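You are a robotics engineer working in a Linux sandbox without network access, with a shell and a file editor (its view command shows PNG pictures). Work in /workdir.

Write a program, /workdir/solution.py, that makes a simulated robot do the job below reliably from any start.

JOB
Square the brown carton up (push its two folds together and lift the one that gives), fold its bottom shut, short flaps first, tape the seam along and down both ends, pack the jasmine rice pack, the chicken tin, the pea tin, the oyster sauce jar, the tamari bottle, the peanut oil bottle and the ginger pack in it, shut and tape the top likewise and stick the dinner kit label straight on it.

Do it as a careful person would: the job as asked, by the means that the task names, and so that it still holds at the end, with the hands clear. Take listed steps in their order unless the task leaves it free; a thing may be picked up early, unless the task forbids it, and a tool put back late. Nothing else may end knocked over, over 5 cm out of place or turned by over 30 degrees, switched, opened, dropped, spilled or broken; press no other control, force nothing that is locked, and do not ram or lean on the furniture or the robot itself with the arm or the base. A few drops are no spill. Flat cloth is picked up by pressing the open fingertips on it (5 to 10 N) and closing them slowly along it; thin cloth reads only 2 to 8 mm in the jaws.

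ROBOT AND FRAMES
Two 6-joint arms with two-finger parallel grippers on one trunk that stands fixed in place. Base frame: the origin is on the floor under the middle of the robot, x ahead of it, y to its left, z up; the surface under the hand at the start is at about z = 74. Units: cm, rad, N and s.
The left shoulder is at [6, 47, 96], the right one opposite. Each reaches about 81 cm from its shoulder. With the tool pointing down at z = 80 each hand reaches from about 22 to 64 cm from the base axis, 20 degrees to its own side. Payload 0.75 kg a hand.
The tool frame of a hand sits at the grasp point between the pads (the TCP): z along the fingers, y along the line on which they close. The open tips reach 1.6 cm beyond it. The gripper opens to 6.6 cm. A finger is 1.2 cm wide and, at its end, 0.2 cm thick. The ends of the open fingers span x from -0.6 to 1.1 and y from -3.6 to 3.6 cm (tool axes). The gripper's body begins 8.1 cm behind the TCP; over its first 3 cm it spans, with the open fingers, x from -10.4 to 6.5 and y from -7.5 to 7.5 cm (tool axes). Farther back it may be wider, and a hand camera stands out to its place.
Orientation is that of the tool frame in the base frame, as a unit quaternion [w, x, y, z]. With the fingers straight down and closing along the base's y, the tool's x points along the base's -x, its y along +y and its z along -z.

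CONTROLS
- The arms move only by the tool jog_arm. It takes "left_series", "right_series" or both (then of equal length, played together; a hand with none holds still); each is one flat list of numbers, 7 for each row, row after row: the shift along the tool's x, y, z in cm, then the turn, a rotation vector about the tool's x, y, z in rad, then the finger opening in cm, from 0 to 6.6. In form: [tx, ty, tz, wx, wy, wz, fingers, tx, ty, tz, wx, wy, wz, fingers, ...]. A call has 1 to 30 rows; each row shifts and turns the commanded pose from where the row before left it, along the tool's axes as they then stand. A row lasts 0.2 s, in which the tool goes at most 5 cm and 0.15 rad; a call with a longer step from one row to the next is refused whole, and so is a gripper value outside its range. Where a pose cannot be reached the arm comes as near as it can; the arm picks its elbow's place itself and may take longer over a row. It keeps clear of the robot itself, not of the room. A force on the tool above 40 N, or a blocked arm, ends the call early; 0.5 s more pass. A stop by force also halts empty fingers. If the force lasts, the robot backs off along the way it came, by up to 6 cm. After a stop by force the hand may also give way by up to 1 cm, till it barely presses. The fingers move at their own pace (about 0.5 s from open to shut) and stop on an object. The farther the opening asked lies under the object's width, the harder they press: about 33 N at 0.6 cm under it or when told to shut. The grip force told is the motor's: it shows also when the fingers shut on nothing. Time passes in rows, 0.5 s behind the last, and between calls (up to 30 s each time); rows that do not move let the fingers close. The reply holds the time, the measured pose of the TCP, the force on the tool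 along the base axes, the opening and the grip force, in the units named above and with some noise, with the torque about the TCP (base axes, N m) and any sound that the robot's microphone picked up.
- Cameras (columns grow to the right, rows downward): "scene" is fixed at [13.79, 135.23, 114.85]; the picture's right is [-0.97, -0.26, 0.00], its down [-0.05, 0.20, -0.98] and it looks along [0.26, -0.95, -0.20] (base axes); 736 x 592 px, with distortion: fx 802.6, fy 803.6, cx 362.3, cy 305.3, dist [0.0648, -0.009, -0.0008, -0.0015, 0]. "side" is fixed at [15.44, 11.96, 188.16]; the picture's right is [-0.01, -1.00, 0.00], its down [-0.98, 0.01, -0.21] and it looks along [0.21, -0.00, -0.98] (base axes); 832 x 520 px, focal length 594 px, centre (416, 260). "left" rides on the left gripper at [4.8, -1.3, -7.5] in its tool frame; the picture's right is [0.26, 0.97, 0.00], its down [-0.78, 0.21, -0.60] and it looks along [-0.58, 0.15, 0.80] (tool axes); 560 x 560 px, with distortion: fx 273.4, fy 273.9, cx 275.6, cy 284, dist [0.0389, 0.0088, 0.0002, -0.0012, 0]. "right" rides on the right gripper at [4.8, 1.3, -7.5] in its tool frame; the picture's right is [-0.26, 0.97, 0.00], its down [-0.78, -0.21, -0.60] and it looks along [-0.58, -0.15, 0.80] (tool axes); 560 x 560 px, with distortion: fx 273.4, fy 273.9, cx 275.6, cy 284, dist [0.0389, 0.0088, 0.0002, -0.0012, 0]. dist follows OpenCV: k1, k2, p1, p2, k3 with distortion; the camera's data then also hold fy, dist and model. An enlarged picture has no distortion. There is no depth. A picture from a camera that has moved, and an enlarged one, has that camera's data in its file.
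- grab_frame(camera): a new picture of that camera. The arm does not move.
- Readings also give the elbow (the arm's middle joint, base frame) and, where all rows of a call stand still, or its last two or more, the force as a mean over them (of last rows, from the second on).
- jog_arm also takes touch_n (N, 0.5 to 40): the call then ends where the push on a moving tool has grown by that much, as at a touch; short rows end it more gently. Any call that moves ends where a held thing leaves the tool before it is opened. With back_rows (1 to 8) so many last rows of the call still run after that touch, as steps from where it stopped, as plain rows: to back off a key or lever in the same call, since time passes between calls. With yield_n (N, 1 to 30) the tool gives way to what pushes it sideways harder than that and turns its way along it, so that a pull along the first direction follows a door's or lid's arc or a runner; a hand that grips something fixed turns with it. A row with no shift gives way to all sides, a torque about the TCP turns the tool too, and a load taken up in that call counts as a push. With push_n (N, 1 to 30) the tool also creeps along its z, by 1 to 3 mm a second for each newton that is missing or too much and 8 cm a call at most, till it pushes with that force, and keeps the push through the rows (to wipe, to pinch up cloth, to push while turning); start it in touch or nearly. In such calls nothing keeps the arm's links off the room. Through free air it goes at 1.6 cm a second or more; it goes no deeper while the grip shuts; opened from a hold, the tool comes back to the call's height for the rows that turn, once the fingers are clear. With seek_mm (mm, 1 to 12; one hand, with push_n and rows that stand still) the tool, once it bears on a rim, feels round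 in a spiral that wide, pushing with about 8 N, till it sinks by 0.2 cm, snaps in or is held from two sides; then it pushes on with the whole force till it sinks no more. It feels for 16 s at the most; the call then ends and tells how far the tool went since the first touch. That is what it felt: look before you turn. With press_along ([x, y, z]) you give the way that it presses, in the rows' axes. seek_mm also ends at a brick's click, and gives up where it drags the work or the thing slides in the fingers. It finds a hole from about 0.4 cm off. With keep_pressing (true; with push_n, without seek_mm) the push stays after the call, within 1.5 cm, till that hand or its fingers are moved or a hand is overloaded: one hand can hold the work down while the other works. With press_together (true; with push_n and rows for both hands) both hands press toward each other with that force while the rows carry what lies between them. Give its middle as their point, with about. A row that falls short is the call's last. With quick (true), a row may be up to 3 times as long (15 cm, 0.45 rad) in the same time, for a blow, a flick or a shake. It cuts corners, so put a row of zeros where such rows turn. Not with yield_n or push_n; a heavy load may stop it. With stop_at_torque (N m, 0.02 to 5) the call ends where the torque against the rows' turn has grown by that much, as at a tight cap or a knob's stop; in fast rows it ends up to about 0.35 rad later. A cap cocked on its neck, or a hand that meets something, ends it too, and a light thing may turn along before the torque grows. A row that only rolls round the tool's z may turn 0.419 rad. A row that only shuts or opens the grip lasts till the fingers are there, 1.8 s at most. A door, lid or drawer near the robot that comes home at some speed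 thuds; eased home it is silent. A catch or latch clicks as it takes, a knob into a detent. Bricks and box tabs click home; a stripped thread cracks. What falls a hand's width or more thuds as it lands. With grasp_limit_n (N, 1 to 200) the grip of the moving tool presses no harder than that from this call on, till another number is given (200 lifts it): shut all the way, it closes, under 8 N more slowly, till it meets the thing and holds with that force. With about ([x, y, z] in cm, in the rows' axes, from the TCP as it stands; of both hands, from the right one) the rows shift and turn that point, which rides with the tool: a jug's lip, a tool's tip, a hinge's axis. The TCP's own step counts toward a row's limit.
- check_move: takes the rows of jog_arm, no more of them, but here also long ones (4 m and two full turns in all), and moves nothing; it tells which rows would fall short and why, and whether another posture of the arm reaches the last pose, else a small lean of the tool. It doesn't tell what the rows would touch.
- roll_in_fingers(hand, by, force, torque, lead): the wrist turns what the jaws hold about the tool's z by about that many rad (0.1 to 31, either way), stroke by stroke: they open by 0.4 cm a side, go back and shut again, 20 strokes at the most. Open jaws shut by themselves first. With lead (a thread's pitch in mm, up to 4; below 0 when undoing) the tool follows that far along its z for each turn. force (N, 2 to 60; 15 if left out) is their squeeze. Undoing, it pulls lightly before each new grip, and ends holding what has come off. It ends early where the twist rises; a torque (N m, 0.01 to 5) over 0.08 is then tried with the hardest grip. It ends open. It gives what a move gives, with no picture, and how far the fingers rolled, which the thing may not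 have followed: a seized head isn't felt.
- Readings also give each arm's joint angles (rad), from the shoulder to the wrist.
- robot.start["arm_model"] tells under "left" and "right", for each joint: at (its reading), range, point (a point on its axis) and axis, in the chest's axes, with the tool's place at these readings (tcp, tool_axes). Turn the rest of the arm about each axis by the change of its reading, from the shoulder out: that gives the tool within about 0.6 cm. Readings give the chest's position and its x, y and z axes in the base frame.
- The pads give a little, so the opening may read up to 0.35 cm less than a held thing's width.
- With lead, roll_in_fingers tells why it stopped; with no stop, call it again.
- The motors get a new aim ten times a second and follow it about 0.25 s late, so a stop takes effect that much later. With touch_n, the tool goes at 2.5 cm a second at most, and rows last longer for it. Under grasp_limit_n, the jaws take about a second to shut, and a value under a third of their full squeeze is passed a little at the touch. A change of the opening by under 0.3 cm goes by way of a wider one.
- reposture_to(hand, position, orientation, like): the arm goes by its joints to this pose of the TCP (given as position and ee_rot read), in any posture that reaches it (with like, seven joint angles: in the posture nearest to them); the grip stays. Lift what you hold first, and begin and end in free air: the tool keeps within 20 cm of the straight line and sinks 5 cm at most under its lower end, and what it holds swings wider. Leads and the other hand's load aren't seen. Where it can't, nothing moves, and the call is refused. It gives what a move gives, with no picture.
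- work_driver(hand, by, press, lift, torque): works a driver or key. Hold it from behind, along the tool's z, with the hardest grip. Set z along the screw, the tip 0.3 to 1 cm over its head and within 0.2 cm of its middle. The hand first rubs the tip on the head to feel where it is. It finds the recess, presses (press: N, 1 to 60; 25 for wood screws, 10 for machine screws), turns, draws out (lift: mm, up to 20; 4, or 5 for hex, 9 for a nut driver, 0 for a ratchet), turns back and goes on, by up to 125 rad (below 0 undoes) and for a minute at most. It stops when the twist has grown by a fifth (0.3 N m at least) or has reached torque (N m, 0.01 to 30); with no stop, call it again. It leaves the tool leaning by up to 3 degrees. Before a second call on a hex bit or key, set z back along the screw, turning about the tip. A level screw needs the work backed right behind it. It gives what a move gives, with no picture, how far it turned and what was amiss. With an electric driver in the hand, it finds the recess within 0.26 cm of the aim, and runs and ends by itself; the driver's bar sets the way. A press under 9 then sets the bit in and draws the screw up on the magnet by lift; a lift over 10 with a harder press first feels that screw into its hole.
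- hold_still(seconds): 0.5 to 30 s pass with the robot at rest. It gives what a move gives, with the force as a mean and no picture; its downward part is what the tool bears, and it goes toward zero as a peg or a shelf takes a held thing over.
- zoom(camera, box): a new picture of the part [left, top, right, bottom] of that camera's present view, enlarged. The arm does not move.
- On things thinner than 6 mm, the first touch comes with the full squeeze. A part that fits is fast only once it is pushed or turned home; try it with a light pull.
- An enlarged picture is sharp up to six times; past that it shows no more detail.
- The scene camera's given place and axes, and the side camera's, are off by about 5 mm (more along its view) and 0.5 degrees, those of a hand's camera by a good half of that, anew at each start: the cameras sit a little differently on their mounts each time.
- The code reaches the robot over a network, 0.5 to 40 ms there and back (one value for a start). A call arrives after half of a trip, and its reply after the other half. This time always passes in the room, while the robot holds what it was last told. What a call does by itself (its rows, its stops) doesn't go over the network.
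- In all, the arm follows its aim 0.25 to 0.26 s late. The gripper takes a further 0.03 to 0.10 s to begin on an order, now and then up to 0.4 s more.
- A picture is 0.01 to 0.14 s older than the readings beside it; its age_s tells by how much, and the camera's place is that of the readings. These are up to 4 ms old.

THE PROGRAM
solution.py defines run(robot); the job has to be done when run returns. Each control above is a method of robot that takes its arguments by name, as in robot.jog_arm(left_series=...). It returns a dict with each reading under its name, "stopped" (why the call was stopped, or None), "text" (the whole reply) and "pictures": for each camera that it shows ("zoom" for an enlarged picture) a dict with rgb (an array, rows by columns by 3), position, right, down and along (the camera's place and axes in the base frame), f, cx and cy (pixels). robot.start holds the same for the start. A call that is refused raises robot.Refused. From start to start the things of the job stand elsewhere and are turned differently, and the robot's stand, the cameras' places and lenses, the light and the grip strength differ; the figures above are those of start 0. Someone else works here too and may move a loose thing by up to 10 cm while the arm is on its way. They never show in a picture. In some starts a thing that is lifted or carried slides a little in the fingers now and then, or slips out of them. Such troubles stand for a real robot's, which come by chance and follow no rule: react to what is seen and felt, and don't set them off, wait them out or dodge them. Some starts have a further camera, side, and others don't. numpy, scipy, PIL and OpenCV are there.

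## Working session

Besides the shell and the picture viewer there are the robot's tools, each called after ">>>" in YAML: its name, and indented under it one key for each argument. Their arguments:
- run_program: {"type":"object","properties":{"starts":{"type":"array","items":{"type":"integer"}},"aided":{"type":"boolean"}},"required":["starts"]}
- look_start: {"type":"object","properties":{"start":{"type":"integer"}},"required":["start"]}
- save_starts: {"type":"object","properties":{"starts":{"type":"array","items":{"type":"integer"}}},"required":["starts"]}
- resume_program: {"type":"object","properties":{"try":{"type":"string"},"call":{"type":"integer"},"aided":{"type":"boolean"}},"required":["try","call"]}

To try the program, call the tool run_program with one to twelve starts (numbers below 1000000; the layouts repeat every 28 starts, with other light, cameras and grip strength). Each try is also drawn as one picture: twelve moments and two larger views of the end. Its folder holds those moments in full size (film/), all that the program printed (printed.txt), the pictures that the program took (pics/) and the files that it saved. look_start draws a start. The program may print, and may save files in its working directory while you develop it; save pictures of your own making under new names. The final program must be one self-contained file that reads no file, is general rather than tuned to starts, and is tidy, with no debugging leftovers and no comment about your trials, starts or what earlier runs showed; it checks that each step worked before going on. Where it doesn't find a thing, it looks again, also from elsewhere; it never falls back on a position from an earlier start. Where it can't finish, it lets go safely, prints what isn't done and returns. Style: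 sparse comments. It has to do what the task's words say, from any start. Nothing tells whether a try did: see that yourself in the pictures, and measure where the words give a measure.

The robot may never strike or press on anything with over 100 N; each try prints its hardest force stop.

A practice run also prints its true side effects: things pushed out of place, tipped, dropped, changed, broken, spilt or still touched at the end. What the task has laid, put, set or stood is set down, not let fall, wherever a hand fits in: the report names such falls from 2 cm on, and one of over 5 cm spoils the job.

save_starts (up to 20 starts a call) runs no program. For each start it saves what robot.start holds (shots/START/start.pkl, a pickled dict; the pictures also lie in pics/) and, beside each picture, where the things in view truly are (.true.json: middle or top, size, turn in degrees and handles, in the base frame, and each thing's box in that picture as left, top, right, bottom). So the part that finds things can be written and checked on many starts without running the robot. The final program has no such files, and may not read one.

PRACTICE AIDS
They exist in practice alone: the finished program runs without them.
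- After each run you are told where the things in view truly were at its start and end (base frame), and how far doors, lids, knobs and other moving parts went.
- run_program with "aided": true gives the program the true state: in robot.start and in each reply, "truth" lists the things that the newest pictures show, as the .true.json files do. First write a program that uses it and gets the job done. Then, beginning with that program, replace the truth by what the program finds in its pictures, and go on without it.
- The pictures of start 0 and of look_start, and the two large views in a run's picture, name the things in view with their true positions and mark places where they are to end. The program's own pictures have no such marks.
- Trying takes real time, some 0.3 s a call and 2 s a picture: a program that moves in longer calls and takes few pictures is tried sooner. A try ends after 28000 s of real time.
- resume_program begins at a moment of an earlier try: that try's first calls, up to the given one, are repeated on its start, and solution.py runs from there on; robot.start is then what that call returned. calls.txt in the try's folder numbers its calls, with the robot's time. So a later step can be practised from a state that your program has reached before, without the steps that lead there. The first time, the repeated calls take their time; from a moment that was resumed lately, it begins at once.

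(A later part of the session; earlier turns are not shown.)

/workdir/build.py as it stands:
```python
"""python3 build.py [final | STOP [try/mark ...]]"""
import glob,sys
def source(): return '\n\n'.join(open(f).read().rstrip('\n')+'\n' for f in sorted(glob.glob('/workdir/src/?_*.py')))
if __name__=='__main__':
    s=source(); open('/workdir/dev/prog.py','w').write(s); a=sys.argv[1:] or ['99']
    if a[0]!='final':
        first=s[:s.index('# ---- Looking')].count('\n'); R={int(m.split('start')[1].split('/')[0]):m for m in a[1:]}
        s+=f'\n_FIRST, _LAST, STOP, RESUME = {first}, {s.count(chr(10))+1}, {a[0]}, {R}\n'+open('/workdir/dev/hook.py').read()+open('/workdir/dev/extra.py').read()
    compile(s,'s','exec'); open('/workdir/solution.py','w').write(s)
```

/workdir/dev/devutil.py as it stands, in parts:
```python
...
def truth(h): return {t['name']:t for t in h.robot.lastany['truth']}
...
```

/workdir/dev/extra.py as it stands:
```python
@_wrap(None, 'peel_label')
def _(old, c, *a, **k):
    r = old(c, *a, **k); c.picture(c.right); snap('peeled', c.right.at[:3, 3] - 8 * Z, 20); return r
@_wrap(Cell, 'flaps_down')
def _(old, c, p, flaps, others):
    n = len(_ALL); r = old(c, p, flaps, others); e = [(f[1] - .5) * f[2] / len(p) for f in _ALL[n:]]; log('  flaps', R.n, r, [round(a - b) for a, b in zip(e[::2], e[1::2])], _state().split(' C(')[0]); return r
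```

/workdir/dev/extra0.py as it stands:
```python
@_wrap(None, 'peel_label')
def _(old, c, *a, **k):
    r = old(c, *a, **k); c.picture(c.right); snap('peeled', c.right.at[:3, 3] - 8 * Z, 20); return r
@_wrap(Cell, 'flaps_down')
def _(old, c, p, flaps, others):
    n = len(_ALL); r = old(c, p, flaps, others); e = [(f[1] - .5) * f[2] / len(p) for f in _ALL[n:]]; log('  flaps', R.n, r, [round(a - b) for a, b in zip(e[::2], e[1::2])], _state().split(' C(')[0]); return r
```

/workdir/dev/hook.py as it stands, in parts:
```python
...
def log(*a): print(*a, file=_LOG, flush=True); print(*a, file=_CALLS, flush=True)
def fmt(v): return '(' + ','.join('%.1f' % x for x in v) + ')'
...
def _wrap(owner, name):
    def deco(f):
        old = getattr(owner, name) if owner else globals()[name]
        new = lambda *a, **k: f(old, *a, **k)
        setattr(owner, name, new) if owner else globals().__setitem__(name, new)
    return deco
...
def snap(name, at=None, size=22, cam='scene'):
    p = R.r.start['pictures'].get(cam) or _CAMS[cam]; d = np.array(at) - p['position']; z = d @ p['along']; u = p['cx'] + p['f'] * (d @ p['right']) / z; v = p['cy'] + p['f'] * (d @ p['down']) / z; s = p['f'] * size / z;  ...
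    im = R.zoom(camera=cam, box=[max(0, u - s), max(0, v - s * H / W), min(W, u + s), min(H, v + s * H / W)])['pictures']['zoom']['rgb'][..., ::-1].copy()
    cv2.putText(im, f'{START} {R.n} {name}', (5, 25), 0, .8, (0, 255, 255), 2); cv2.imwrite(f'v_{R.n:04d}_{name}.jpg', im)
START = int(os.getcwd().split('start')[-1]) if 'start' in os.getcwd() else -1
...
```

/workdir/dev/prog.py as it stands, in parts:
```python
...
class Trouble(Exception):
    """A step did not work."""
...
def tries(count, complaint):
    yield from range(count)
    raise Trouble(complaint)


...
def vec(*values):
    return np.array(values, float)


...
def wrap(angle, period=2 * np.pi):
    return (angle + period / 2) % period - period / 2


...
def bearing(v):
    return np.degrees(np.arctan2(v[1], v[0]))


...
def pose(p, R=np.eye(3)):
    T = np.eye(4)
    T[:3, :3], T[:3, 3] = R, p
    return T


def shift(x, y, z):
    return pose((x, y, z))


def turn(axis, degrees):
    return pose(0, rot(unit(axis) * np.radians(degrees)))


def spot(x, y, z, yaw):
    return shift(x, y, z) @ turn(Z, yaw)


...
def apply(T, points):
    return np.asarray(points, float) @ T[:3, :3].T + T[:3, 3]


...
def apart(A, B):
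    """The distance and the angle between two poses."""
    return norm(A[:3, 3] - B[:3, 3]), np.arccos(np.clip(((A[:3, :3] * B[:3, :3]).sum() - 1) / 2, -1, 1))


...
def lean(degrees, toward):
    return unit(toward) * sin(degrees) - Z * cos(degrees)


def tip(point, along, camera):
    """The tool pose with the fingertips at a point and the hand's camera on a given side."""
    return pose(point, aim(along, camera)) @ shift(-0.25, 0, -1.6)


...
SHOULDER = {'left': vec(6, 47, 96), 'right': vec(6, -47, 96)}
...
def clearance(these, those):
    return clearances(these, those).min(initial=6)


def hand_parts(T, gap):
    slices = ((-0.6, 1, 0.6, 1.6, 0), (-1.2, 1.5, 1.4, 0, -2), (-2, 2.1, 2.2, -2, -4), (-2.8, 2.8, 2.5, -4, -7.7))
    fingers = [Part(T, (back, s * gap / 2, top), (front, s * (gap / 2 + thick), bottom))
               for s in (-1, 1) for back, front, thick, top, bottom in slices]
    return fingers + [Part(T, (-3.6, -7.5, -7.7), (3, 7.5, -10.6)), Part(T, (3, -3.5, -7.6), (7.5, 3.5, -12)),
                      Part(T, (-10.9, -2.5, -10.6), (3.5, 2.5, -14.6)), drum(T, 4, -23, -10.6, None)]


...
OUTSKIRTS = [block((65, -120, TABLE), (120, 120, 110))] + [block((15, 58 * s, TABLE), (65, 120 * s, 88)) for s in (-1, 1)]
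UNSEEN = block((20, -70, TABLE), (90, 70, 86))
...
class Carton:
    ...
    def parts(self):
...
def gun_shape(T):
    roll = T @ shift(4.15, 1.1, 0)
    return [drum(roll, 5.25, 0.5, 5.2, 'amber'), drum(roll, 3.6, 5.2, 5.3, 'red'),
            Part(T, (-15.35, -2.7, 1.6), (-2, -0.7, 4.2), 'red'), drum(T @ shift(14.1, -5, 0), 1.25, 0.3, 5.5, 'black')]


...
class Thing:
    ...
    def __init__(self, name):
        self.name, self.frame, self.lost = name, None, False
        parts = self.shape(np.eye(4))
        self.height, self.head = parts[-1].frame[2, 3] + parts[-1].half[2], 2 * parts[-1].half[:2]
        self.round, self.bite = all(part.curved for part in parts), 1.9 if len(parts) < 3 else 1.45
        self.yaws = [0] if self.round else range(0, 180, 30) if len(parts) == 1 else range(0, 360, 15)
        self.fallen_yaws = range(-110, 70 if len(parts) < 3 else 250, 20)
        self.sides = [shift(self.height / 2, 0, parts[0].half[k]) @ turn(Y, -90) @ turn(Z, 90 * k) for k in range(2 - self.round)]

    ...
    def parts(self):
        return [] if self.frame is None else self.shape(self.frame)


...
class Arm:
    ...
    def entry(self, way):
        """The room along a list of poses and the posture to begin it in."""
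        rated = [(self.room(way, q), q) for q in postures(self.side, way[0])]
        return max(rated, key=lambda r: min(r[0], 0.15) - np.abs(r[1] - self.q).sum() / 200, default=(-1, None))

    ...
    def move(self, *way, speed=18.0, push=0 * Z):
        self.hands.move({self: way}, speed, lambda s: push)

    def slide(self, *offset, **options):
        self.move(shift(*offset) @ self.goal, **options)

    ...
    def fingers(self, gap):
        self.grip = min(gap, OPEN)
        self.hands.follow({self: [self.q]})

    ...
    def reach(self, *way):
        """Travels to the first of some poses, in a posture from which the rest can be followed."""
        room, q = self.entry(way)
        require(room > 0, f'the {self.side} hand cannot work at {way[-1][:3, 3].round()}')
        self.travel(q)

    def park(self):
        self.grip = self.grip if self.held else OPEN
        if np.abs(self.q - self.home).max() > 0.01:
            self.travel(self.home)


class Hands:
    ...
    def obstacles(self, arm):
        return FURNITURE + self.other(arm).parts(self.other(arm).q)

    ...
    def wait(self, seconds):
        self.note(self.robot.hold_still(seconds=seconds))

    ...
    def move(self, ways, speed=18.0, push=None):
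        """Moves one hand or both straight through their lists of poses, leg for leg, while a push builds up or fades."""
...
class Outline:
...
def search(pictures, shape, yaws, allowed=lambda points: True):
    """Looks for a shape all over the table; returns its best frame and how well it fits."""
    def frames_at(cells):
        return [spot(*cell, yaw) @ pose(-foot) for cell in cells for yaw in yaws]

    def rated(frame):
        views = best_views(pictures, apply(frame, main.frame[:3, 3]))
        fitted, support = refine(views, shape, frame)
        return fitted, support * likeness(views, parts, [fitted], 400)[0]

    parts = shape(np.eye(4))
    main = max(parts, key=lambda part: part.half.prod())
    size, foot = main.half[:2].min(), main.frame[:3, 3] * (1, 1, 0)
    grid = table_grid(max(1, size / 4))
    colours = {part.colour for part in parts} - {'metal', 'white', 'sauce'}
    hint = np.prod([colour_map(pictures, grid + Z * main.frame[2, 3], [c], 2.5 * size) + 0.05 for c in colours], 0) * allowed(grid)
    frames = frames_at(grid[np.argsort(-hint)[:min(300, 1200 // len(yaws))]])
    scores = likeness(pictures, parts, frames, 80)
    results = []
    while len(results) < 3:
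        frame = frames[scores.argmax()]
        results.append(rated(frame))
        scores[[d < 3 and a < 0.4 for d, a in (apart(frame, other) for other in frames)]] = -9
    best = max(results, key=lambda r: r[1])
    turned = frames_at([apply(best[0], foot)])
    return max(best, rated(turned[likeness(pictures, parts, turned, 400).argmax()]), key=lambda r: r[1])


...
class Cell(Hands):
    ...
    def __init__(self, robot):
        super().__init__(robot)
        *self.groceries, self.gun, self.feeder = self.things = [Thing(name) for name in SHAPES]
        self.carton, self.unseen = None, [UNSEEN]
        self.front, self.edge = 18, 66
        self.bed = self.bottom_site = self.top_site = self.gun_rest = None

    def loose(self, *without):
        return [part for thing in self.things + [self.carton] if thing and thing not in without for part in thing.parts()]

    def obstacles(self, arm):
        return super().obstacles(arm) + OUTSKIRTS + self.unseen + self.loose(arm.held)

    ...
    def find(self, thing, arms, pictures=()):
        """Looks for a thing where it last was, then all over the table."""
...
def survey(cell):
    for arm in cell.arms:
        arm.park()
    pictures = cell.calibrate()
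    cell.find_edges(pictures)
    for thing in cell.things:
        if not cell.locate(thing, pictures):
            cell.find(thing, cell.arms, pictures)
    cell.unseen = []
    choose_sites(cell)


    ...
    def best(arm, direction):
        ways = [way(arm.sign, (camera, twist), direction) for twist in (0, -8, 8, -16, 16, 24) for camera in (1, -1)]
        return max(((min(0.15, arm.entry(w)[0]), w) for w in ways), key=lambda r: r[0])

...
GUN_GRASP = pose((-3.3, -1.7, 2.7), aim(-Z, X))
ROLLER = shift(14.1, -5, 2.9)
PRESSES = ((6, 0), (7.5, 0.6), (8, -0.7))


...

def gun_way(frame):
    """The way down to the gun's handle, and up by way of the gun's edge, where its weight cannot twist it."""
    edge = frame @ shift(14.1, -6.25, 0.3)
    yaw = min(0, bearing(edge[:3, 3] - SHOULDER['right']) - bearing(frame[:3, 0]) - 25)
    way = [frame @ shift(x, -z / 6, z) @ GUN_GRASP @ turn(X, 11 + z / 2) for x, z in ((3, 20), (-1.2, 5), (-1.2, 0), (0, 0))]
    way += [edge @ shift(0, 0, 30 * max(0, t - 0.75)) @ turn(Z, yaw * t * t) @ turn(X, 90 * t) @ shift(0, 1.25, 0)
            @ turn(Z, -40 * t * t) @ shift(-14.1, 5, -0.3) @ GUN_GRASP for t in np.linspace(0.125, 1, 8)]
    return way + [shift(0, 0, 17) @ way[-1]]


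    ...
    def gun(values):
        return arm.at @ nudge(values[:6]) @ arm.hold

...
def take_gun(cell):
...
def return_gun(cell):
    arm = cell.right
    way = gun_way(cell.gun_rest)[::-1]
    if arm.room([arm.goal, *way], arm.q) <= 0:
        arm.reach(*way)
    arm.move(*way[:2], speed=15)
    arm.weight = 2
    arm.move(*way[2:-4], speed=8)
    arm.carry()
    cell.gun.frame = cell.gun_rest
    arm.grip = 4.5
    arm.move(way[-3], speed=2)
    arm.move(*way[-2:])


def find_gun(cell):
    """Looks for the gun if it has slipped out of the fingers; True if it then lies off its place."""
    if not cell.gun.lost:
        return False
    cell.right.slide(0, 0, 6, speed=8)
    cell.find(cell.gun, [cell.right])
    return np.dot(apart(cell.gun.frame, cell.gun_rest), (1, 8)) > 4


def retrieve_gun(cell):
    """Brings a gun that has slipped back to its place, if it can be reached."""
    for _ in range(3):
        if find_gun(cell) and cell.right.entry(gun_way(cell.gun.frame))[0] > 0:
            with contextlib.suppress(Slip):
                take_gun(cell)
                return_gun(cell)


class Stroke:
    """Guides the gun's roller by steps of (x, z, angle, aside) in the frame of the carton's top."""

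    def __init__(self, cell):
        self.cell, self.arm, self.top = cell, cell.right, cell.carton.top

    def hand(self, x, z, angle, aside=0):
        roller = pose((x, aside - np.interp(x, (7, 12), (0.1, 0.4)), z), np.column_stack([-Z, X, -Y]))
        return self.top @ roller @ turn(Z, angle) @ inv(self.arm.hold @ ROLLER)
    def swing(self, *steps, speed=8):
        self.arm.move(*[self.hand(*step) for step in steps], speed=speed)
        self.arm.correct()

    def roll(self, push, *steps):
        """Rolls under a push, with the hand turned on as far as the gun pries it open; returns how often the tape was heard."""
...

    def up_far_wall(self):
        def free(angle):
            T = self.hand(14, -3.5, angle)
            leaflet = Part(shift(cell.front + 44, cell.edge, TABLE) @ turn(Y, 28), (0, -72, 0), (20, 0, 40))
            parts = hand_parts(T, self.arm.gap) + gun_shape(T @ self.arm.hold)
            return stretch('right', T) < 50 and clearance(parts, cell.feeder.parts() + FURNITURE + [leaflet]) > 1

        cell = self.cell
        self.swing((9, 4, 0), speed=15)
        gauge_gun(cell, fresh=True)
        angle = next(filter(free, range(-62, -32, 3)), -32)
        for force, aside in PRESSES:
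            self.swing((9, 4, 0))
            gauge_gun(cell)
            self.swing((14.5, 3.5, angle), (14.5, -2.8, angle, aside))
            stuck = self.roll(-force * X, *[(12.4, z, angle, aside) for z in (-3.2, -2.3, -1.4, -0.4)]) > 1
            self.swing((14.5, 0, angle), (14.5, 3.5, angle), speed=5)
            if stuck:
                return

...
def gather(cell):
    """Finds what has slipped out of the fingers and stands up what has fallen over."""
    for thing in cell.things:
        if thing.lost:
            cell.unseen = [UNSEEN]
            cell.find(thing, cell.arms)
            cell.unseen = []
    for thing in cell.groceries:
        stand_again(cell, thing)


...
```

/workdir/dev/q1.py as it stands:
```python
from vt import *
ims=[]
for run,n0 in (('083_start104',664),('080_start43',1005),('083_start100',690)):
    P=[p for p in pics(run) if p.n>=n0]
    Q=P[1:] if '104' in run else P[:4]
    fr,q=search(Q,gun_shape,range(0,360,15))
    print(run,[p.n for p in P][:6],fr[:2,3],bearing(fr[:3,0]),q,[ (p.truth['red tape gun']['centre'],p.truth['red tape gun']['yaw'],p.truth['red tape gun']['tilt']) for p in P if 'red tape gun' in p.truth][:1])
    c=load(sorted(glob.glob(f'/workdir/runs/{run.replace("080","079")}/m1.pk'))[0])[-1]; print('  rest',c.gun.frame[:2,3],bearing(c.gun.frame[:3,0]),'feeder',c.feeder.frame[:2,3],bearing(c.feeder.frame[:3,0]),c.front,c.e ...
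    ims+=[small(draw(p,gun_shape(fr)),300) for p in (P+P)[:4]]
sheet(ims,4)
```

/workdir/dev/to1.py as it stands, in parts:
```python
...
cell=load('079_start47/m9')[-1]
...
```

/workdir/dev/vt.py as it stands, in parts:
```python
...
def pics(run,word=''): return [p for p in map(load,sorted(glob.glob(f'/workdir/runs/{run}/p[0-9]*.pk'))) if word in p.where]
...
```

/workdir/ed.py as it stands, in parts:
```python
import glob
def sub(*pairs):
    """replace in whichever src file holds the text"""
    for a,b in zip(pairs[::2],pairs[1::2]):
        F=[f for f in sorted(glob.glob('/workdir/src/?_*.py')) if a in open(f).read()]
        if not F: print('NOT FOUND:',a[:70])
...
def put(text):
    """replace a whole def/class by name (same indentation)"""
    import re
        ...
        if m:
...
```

View /workdir/v/a.jpg

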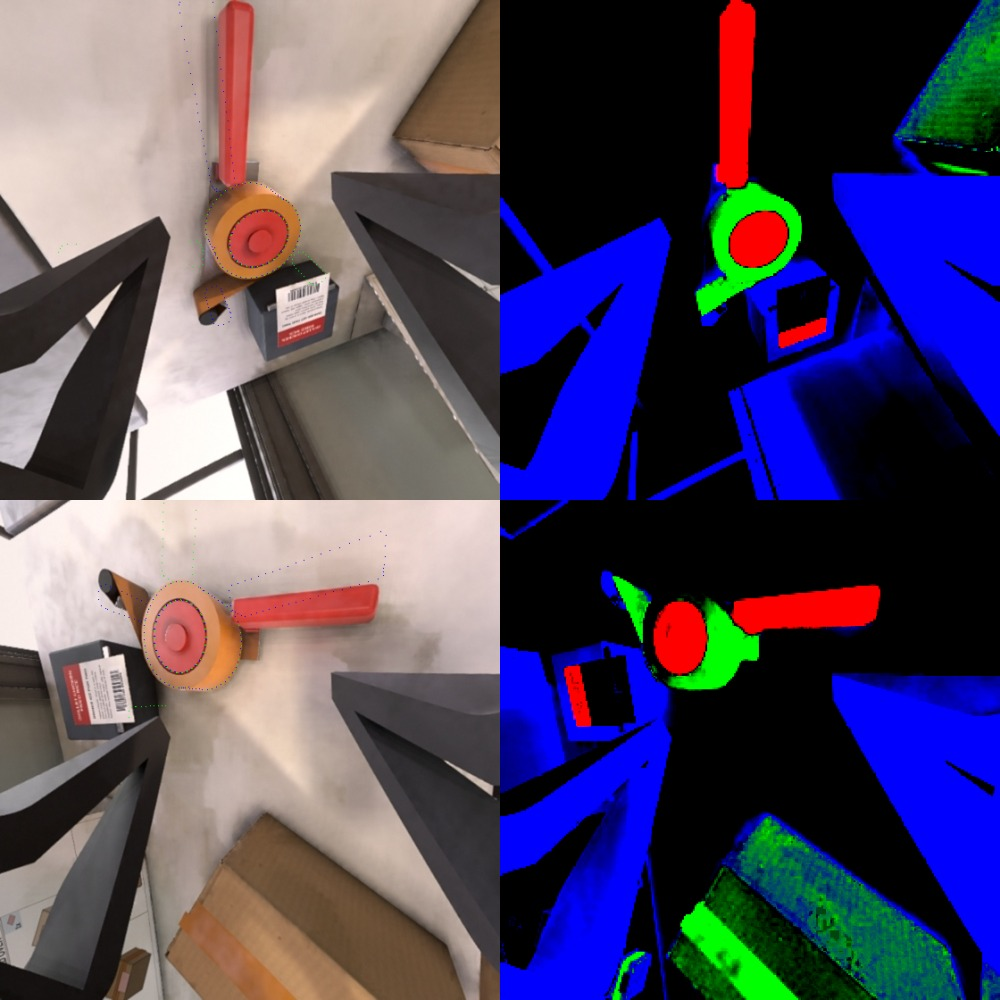

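```bash
cd /workdir && cat > /tmp/e.py <<'E'
from ed import *
sub("""    def frames_at(cells):
        return [spot(*cell, yaw) @ pose(-foot) for cell in cells for yaw in yaws]""","""    def frames_at(cells, between=(0,)):
        return [spot(*cell, yaw + more) @ pose(-foot) for cell in cells for yaw in yaws for more in between]""",
"frames_at([apply(best[0], foot)])","frames_at([apply(best[0], foot)], (0, -5, 5))")
E
python3 /tmp/e.py; cd dev; python3 q1.py; cat > q5.py <<'E'
from vt import *
for run,n0 in (('080_start43',1005),('083_start100',690)):
    P=[p for p in pics(run) if p.n>=n0]
    for k in range(2,len(P)+1):
        fr,q=search(P[:k],gun_shape,range(0,360,15),lambda p:(p[:,0]>21)&(p[:,1]<40))
        print(run,k,P[k-1].n,fr[:2,3],round(bearing(fr[:3,0])),round(q,2))
E
python3 q5.py
```

```text
083_start104 [664, 668, 671] [ 45.07 -36.24] -9.433062696547848 0.3188735723185932 []
  rest [ 40.04 -33.82] 9.553683289435805 feeder [ 60.98 -31.15] -0.17953638138899722 20.5 54.0
080_start43 [1008, 1011, 1015, 1018, 1021] [ 72.57 -36.26] 179.00462248594687 0.11655938946736705 [([72.6, -36.7, 76.9], 167.0, 0)]
  rest [ 45.87 -33.78] 6.907561212695805 feeder [ 67.69 -21.57] 1.4806049174178808 26.0 53.5
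083_start100 [696, 699, 702, 705, 708, 711] [ 60.96 -68.51] 45.181826230608515 0.08390994035471179 [([66.3, -68.1, 76.9], 113.0, 0)]
  rest [ 40.4  -51.85] 14.342506628455592 feeder [ 71.05 -46.65] 2.1419337724861167 20.5 34.0
080_start43 2 1011 [ 69.7  -41.35] 91 0.29
080_start43 3 1015 [ 69.32 -41.52] 91 0.23
080_start43 4 1018 [ 72.57 -36.26] 179 0.12
080_start43 5 1021 [ 72.74 -37.21] 165 0.2
083_start100 2 699 [ 25.55 -40.88] -173 0.0
083_start100 3 702 [28.79  8.21] -178 0.0
083_start100 4 705 [ 60.96 -68.51] 45 0.08
083_start100 5 708 [ 60.96 -68.51] 45 0.08
083_start100 6 711 [ 60.96 -68.51] 45 0.08
083_start100 7 714 [ 60.96 -68.51] 45 0.08
083_start100 8 717 [ 60.96 -68.51] 45 0.08
083_start100 9 720 [ 60.96 -68.51] 45 0.08
083_start100 10 723 [ 66.02 -68.08] 114 0.07
083_start100 11 726 [ 65.77 -68.17] 112 0.12
083_start100 12 729 [ 65.79 -68.16] 112 0.11
083_start100 13 732 [ 65.75 -68.17] 112 0.15
083_start100 14 735 [ 65.75 -68.17] 112 0.15
083_start100 15 738 [ 65.75 -68.16] 112 0.15
083_start100 16 741 [ 65.75 -68.16] 112 0.15
```

```bash
cd /workdir && cat build.py dry.sh; grep -n "unseen\|find_gun" src/*.py dev/*.py | grep -v prog.py; cat > /tmp/e.py <<'E'
from ed import *
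sub("self.carton, self.unseen = None, [UNSEEN]\n        ","",
"self.bed = self.bottom_site","self.carton = self.bed = self.bottom_site",
"        return super().obstacles(arm) + OUTSKIRTS + self.unseen + self.loose(arm.held)",
"        unseen = [UNSEEN] * any(thing.lost for thing in self.things)\n        return super().obstacles(arm) + OUTSKIRTS + unseen + self.loose(arm.held)",
"self.name, self.frame, self.lost = name, None, False","self.name, self.frame, self.lost = name, None, True",
"""            cell.unseen = [UNSEEN]
            cell.find(thing, cell.arms)
            cell.unseen = []
""","            cell.find(thing, cell.arms)\n",
"    cell.unseen = []\n","",
"ROLLER = shift(14.1, -5, 2.9)\n","ROLLER, HUB = shift(14.1, -5, 2.9), vec(4.15, 1.1, 5.3)\n",
"def gun_way(frame):","def gun_way(frame, slid=0):",
"    edge = frame @ shift(14.1, -6.25, 0.3)\n","    edge, grasp = frame @ shift(14.1, -6.25, 0.3), shift(-slid, 0, 0) @ GUN_GRASP\n",
"shift(x, -z / 6, z) @ GUN_GRASP @","shift(x, -z / 6, z) @ grasp @",
"shift(-14.1, 5, -0.3) @ GUN_GRASP for","shift(-14.1, 5, -0.3) @ grasp for",
"gun_way(cell.gun_rest)[::-1]","gun_way(cell.gun_rest, max(0, (arm.hold @ GUN_GRASP)[0, 3]))[::-1]",
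"        find_gun(cell)\n        with","        retrieve_gun(cell)\n        with",
"""            stuck = self.roll(-force * X, *[(12.4, z, angle, aside) for z in (-3.2, -2.3, -1.4, -0.4)]) > 1
            self.swing((14.5, 0, angle), (14.5, 3.5, angle), speed=5)
            if stuck:
""","""            rips = self.roll(-force * X, *[(12.4, z, angle, aside) for z in (-3.2, -2.3, -1.4, -0.4)])
            if rips == 1:
                rips = self.roll(-force * X, (12.4, 0.6, angle, aside))
            self.swing((14.5, 0, angle), (14.5, 3.5, angle), speed=5)
            if rips > 1:
""",
"for force, aside in PRESSES:","for force, aside in self.presses():",
"PRESSES = ((6, 0), (7.5, 0.6), (8, -0.7))\n","",
"    def up_far_wall(self):",'''    def presses(self):
        """The push and the step aside for each go at a wall, within what the grip can bear."""
        return zip(np.minimum((6, 7.5, 8), max(6, 0.3 * self.arm.squeeze)), (0, 0.6, -0.7))

    def up_far_wall(self):''')
put('''
def find_gun(cell):
    """Slides a stray gun toward its place: by its handle or, from afar, under the fingertips."""
    arm, frame, rest = cell.right, cell.gun.frame, cell.gun_rest
    hub, home, others = apply(frame, HUB), apply(rest, HUB), cell.loose(cell.gun) + cell.left.parts(cell.left.q)
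    outward, askew = (hub - SHOULDER['right']) * (1, 1, 0), wrap(bearing(rest[:3, 0]) - bearing(frame[:3, 0]) + 90, 360) - 90
    grips = [(tip(apply(frame, (-5, -1.7, 1.2)), lean(12, outward), s * frame[:3, 0]), askew / k, 0) for k in (1, 2) for s in (1, -1)]
    for grasp, angle, force in grips + [(tip(hub, lean(tilt, outward), -outward), 0, 7) for tilt in (25, 40, 55)]:
        moves = [pose(hub + t * (home - hub)) @ turn(Z, t * angle) @ pose(-hub) for t in np.linspace(0, 1, 8)]
        way = [shift(0, 0, 7) @ grasp, *[M @ grasp for M in moves], shift(0, 0, 7) @ moves[-1] @ grasp]
        if min(clearance(gun_shape(M @ frame) + hand_parts(M @ grasp, 5), others) for M in moves) > -1 and arm.entry(way)[0] > 0:
            arm.grip = 5
            arm.reach(*way)
            arm.move(way[1], speed=6)
            arm.fingers(5 if force else 0)
            arm.move(way[1], push=-force * Z)
            arm.move(*way[2:-1], speed=6, push=-force * Z)
            arm.fingers(5)
            return arm.move(way[-1], speed=8)
    raise Trouble('the tape gun lies out of reach')
''')
sub("def find_gun(","def drag_gun(")
put('''
def retrieve_gun(cell):
    """Brings the gun back to its place if it has slipped out of the fingers; the job goes on even if that fails."""
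    if not cell.gun.lost:
        return
    try:
        cell.right.slide(0, 0, 6, speed=8)
        cell.find(cell.gun, [cell.right])
        for _ in tries(5, 'the tape gun does not follow the fingers'):
            cell.find(cell.gun, [cell.right])
            if np.dot(apart(cell.gun.frame, cell.gun_rest), (1, 8)) < 4:
                return
            drag_gun(cell)
    except Trouble as trouble:
        print(f'The tape gun is not back in its place: {trouble}.')
        cell.gun.lost = False
''')
E
python3 /tmp/e.py; cp dev/extra.py dev/extra0.py; cat >> dev/extra.py <<'E'
def _drop(c):
    a = c.right; take_gun(c); way = gun_way(c.gun_rest)[::-1]; k = START % 4
    if k in (0, 1): a.move(way[1])
    if k == 2: a.move(*way[1:4], speed=8)
    try: a.fingers(5); a.fingers(0)
    except Slip as e: log('  slip', k, e)
    c.wait(2); snap('dropped', (55, -40, 78), 35); log('  lies', {k: R.truth['red tape gun'][k] for k in ('centre', 'yaw', 'tilt')})
    retrieve_gun(c); a.park(); snap('back', (55, -40, 78), 35)
    log('  rest', fmt(c.gun_rest[:2, 3]), round(bearing(c.gun_rest[:3, 0])), 'ends', {k: R.truth['red tape gun'][k] for k in ('centre', 'yaw', 'tilt')})
@_wrap(None, 'drag_gun')
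def _(old, c):
    t = R.truth['red tape gun']; log('  drag', R.n, 'seen', fmt(c.gun.frame[:2, 3]), round(bearing(c.gun.frame[:3, 0])), 'true', t['centre'], t['yaw'], t['tilt']); return old(c)
def steps(cell):
    yield 'survey', survey
    yield 'drop', _drop
E
python3 build.py
```

```text
"""python3 build.py [final | STOP [try/mark ...]]"""
import glob,sys
def source(): return '\n\n'.join(open(f).read().rstrip('\n')+'\n' for f in sorted(glob.glob('/workdir/src/?_*.py')))
if __name__=='__main__':
    s=source(); open('/workdir/dev/prog.py','w').write(s); a=sys.argv[1:] or ['99']
    if a[0]!='final':
        first=s[:s.index('# ---- Looking')].count('\n'); R={int(m.split('start')[1].split('/')[0]):m for m in a[1:]}
        s+=f'\n_FIRST, _LAST, STOP, RESUME = {first}, {s.count(chr(10))+1}, {a[0]}, {R}\n'+open('/workdir/dev/hook.py').read()+open('/workdir/dev/extra.py').read()
    compile(s,'s','exec'); open('/workdir/solution.py','w').write(s)
#!/bin/bash
# dry.sh starts... : compact dry run on two cores
cd /workdir/dev; python3 -c "import vt"; A=("$@"); n=$((${#A[@]}/2))
python3 dry2.py ${A[@]:0:$n} > /tmp/d0.txt 2>&1 & sleep 2; python3 dry2.py ${A[@]:$n} > /tmp/d1.txt 2>&1; wait
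grep -hv "^    " /tmp/d0.txt /tmp/d1.txt | sed -E 's/^([0-9]+):( [0-9]+)+ /\1:/; s/\| [0-9]+s .*/ok/' | cut -c1-200 | tr '\n' ' '
src/e_cell.py:24:        self.carton, self.unseen = None, [UNSEEN]
src/e_cell.py:32:        return super().obstacles(arm) + OUTSKIRTS + self.unseen + self.loose(arm.held)
src/e_cell.py:198:    cell.unseen = []
src/h_tape.py:84:def find_gun(cell):
src/h_tape.py:96:        if find_gun(cell) and cell.right.entry(gun_way(cell.gun.frame))[0] > 0:
src/h_tape.py:175:        find_gun(cell)
src/i_run.py:41:            cell.unseen = [UNSEEN]
src/i_run.py:43:            cell.unseen = []
dev/dry2.py:24:    c.feeder.frame=tpose(T,'dinner kit label'); x,y=c.feeder.frame[:2,3]; c.gun.frame=spot(x-22,y-3,74,0); c.unseen=[]
```

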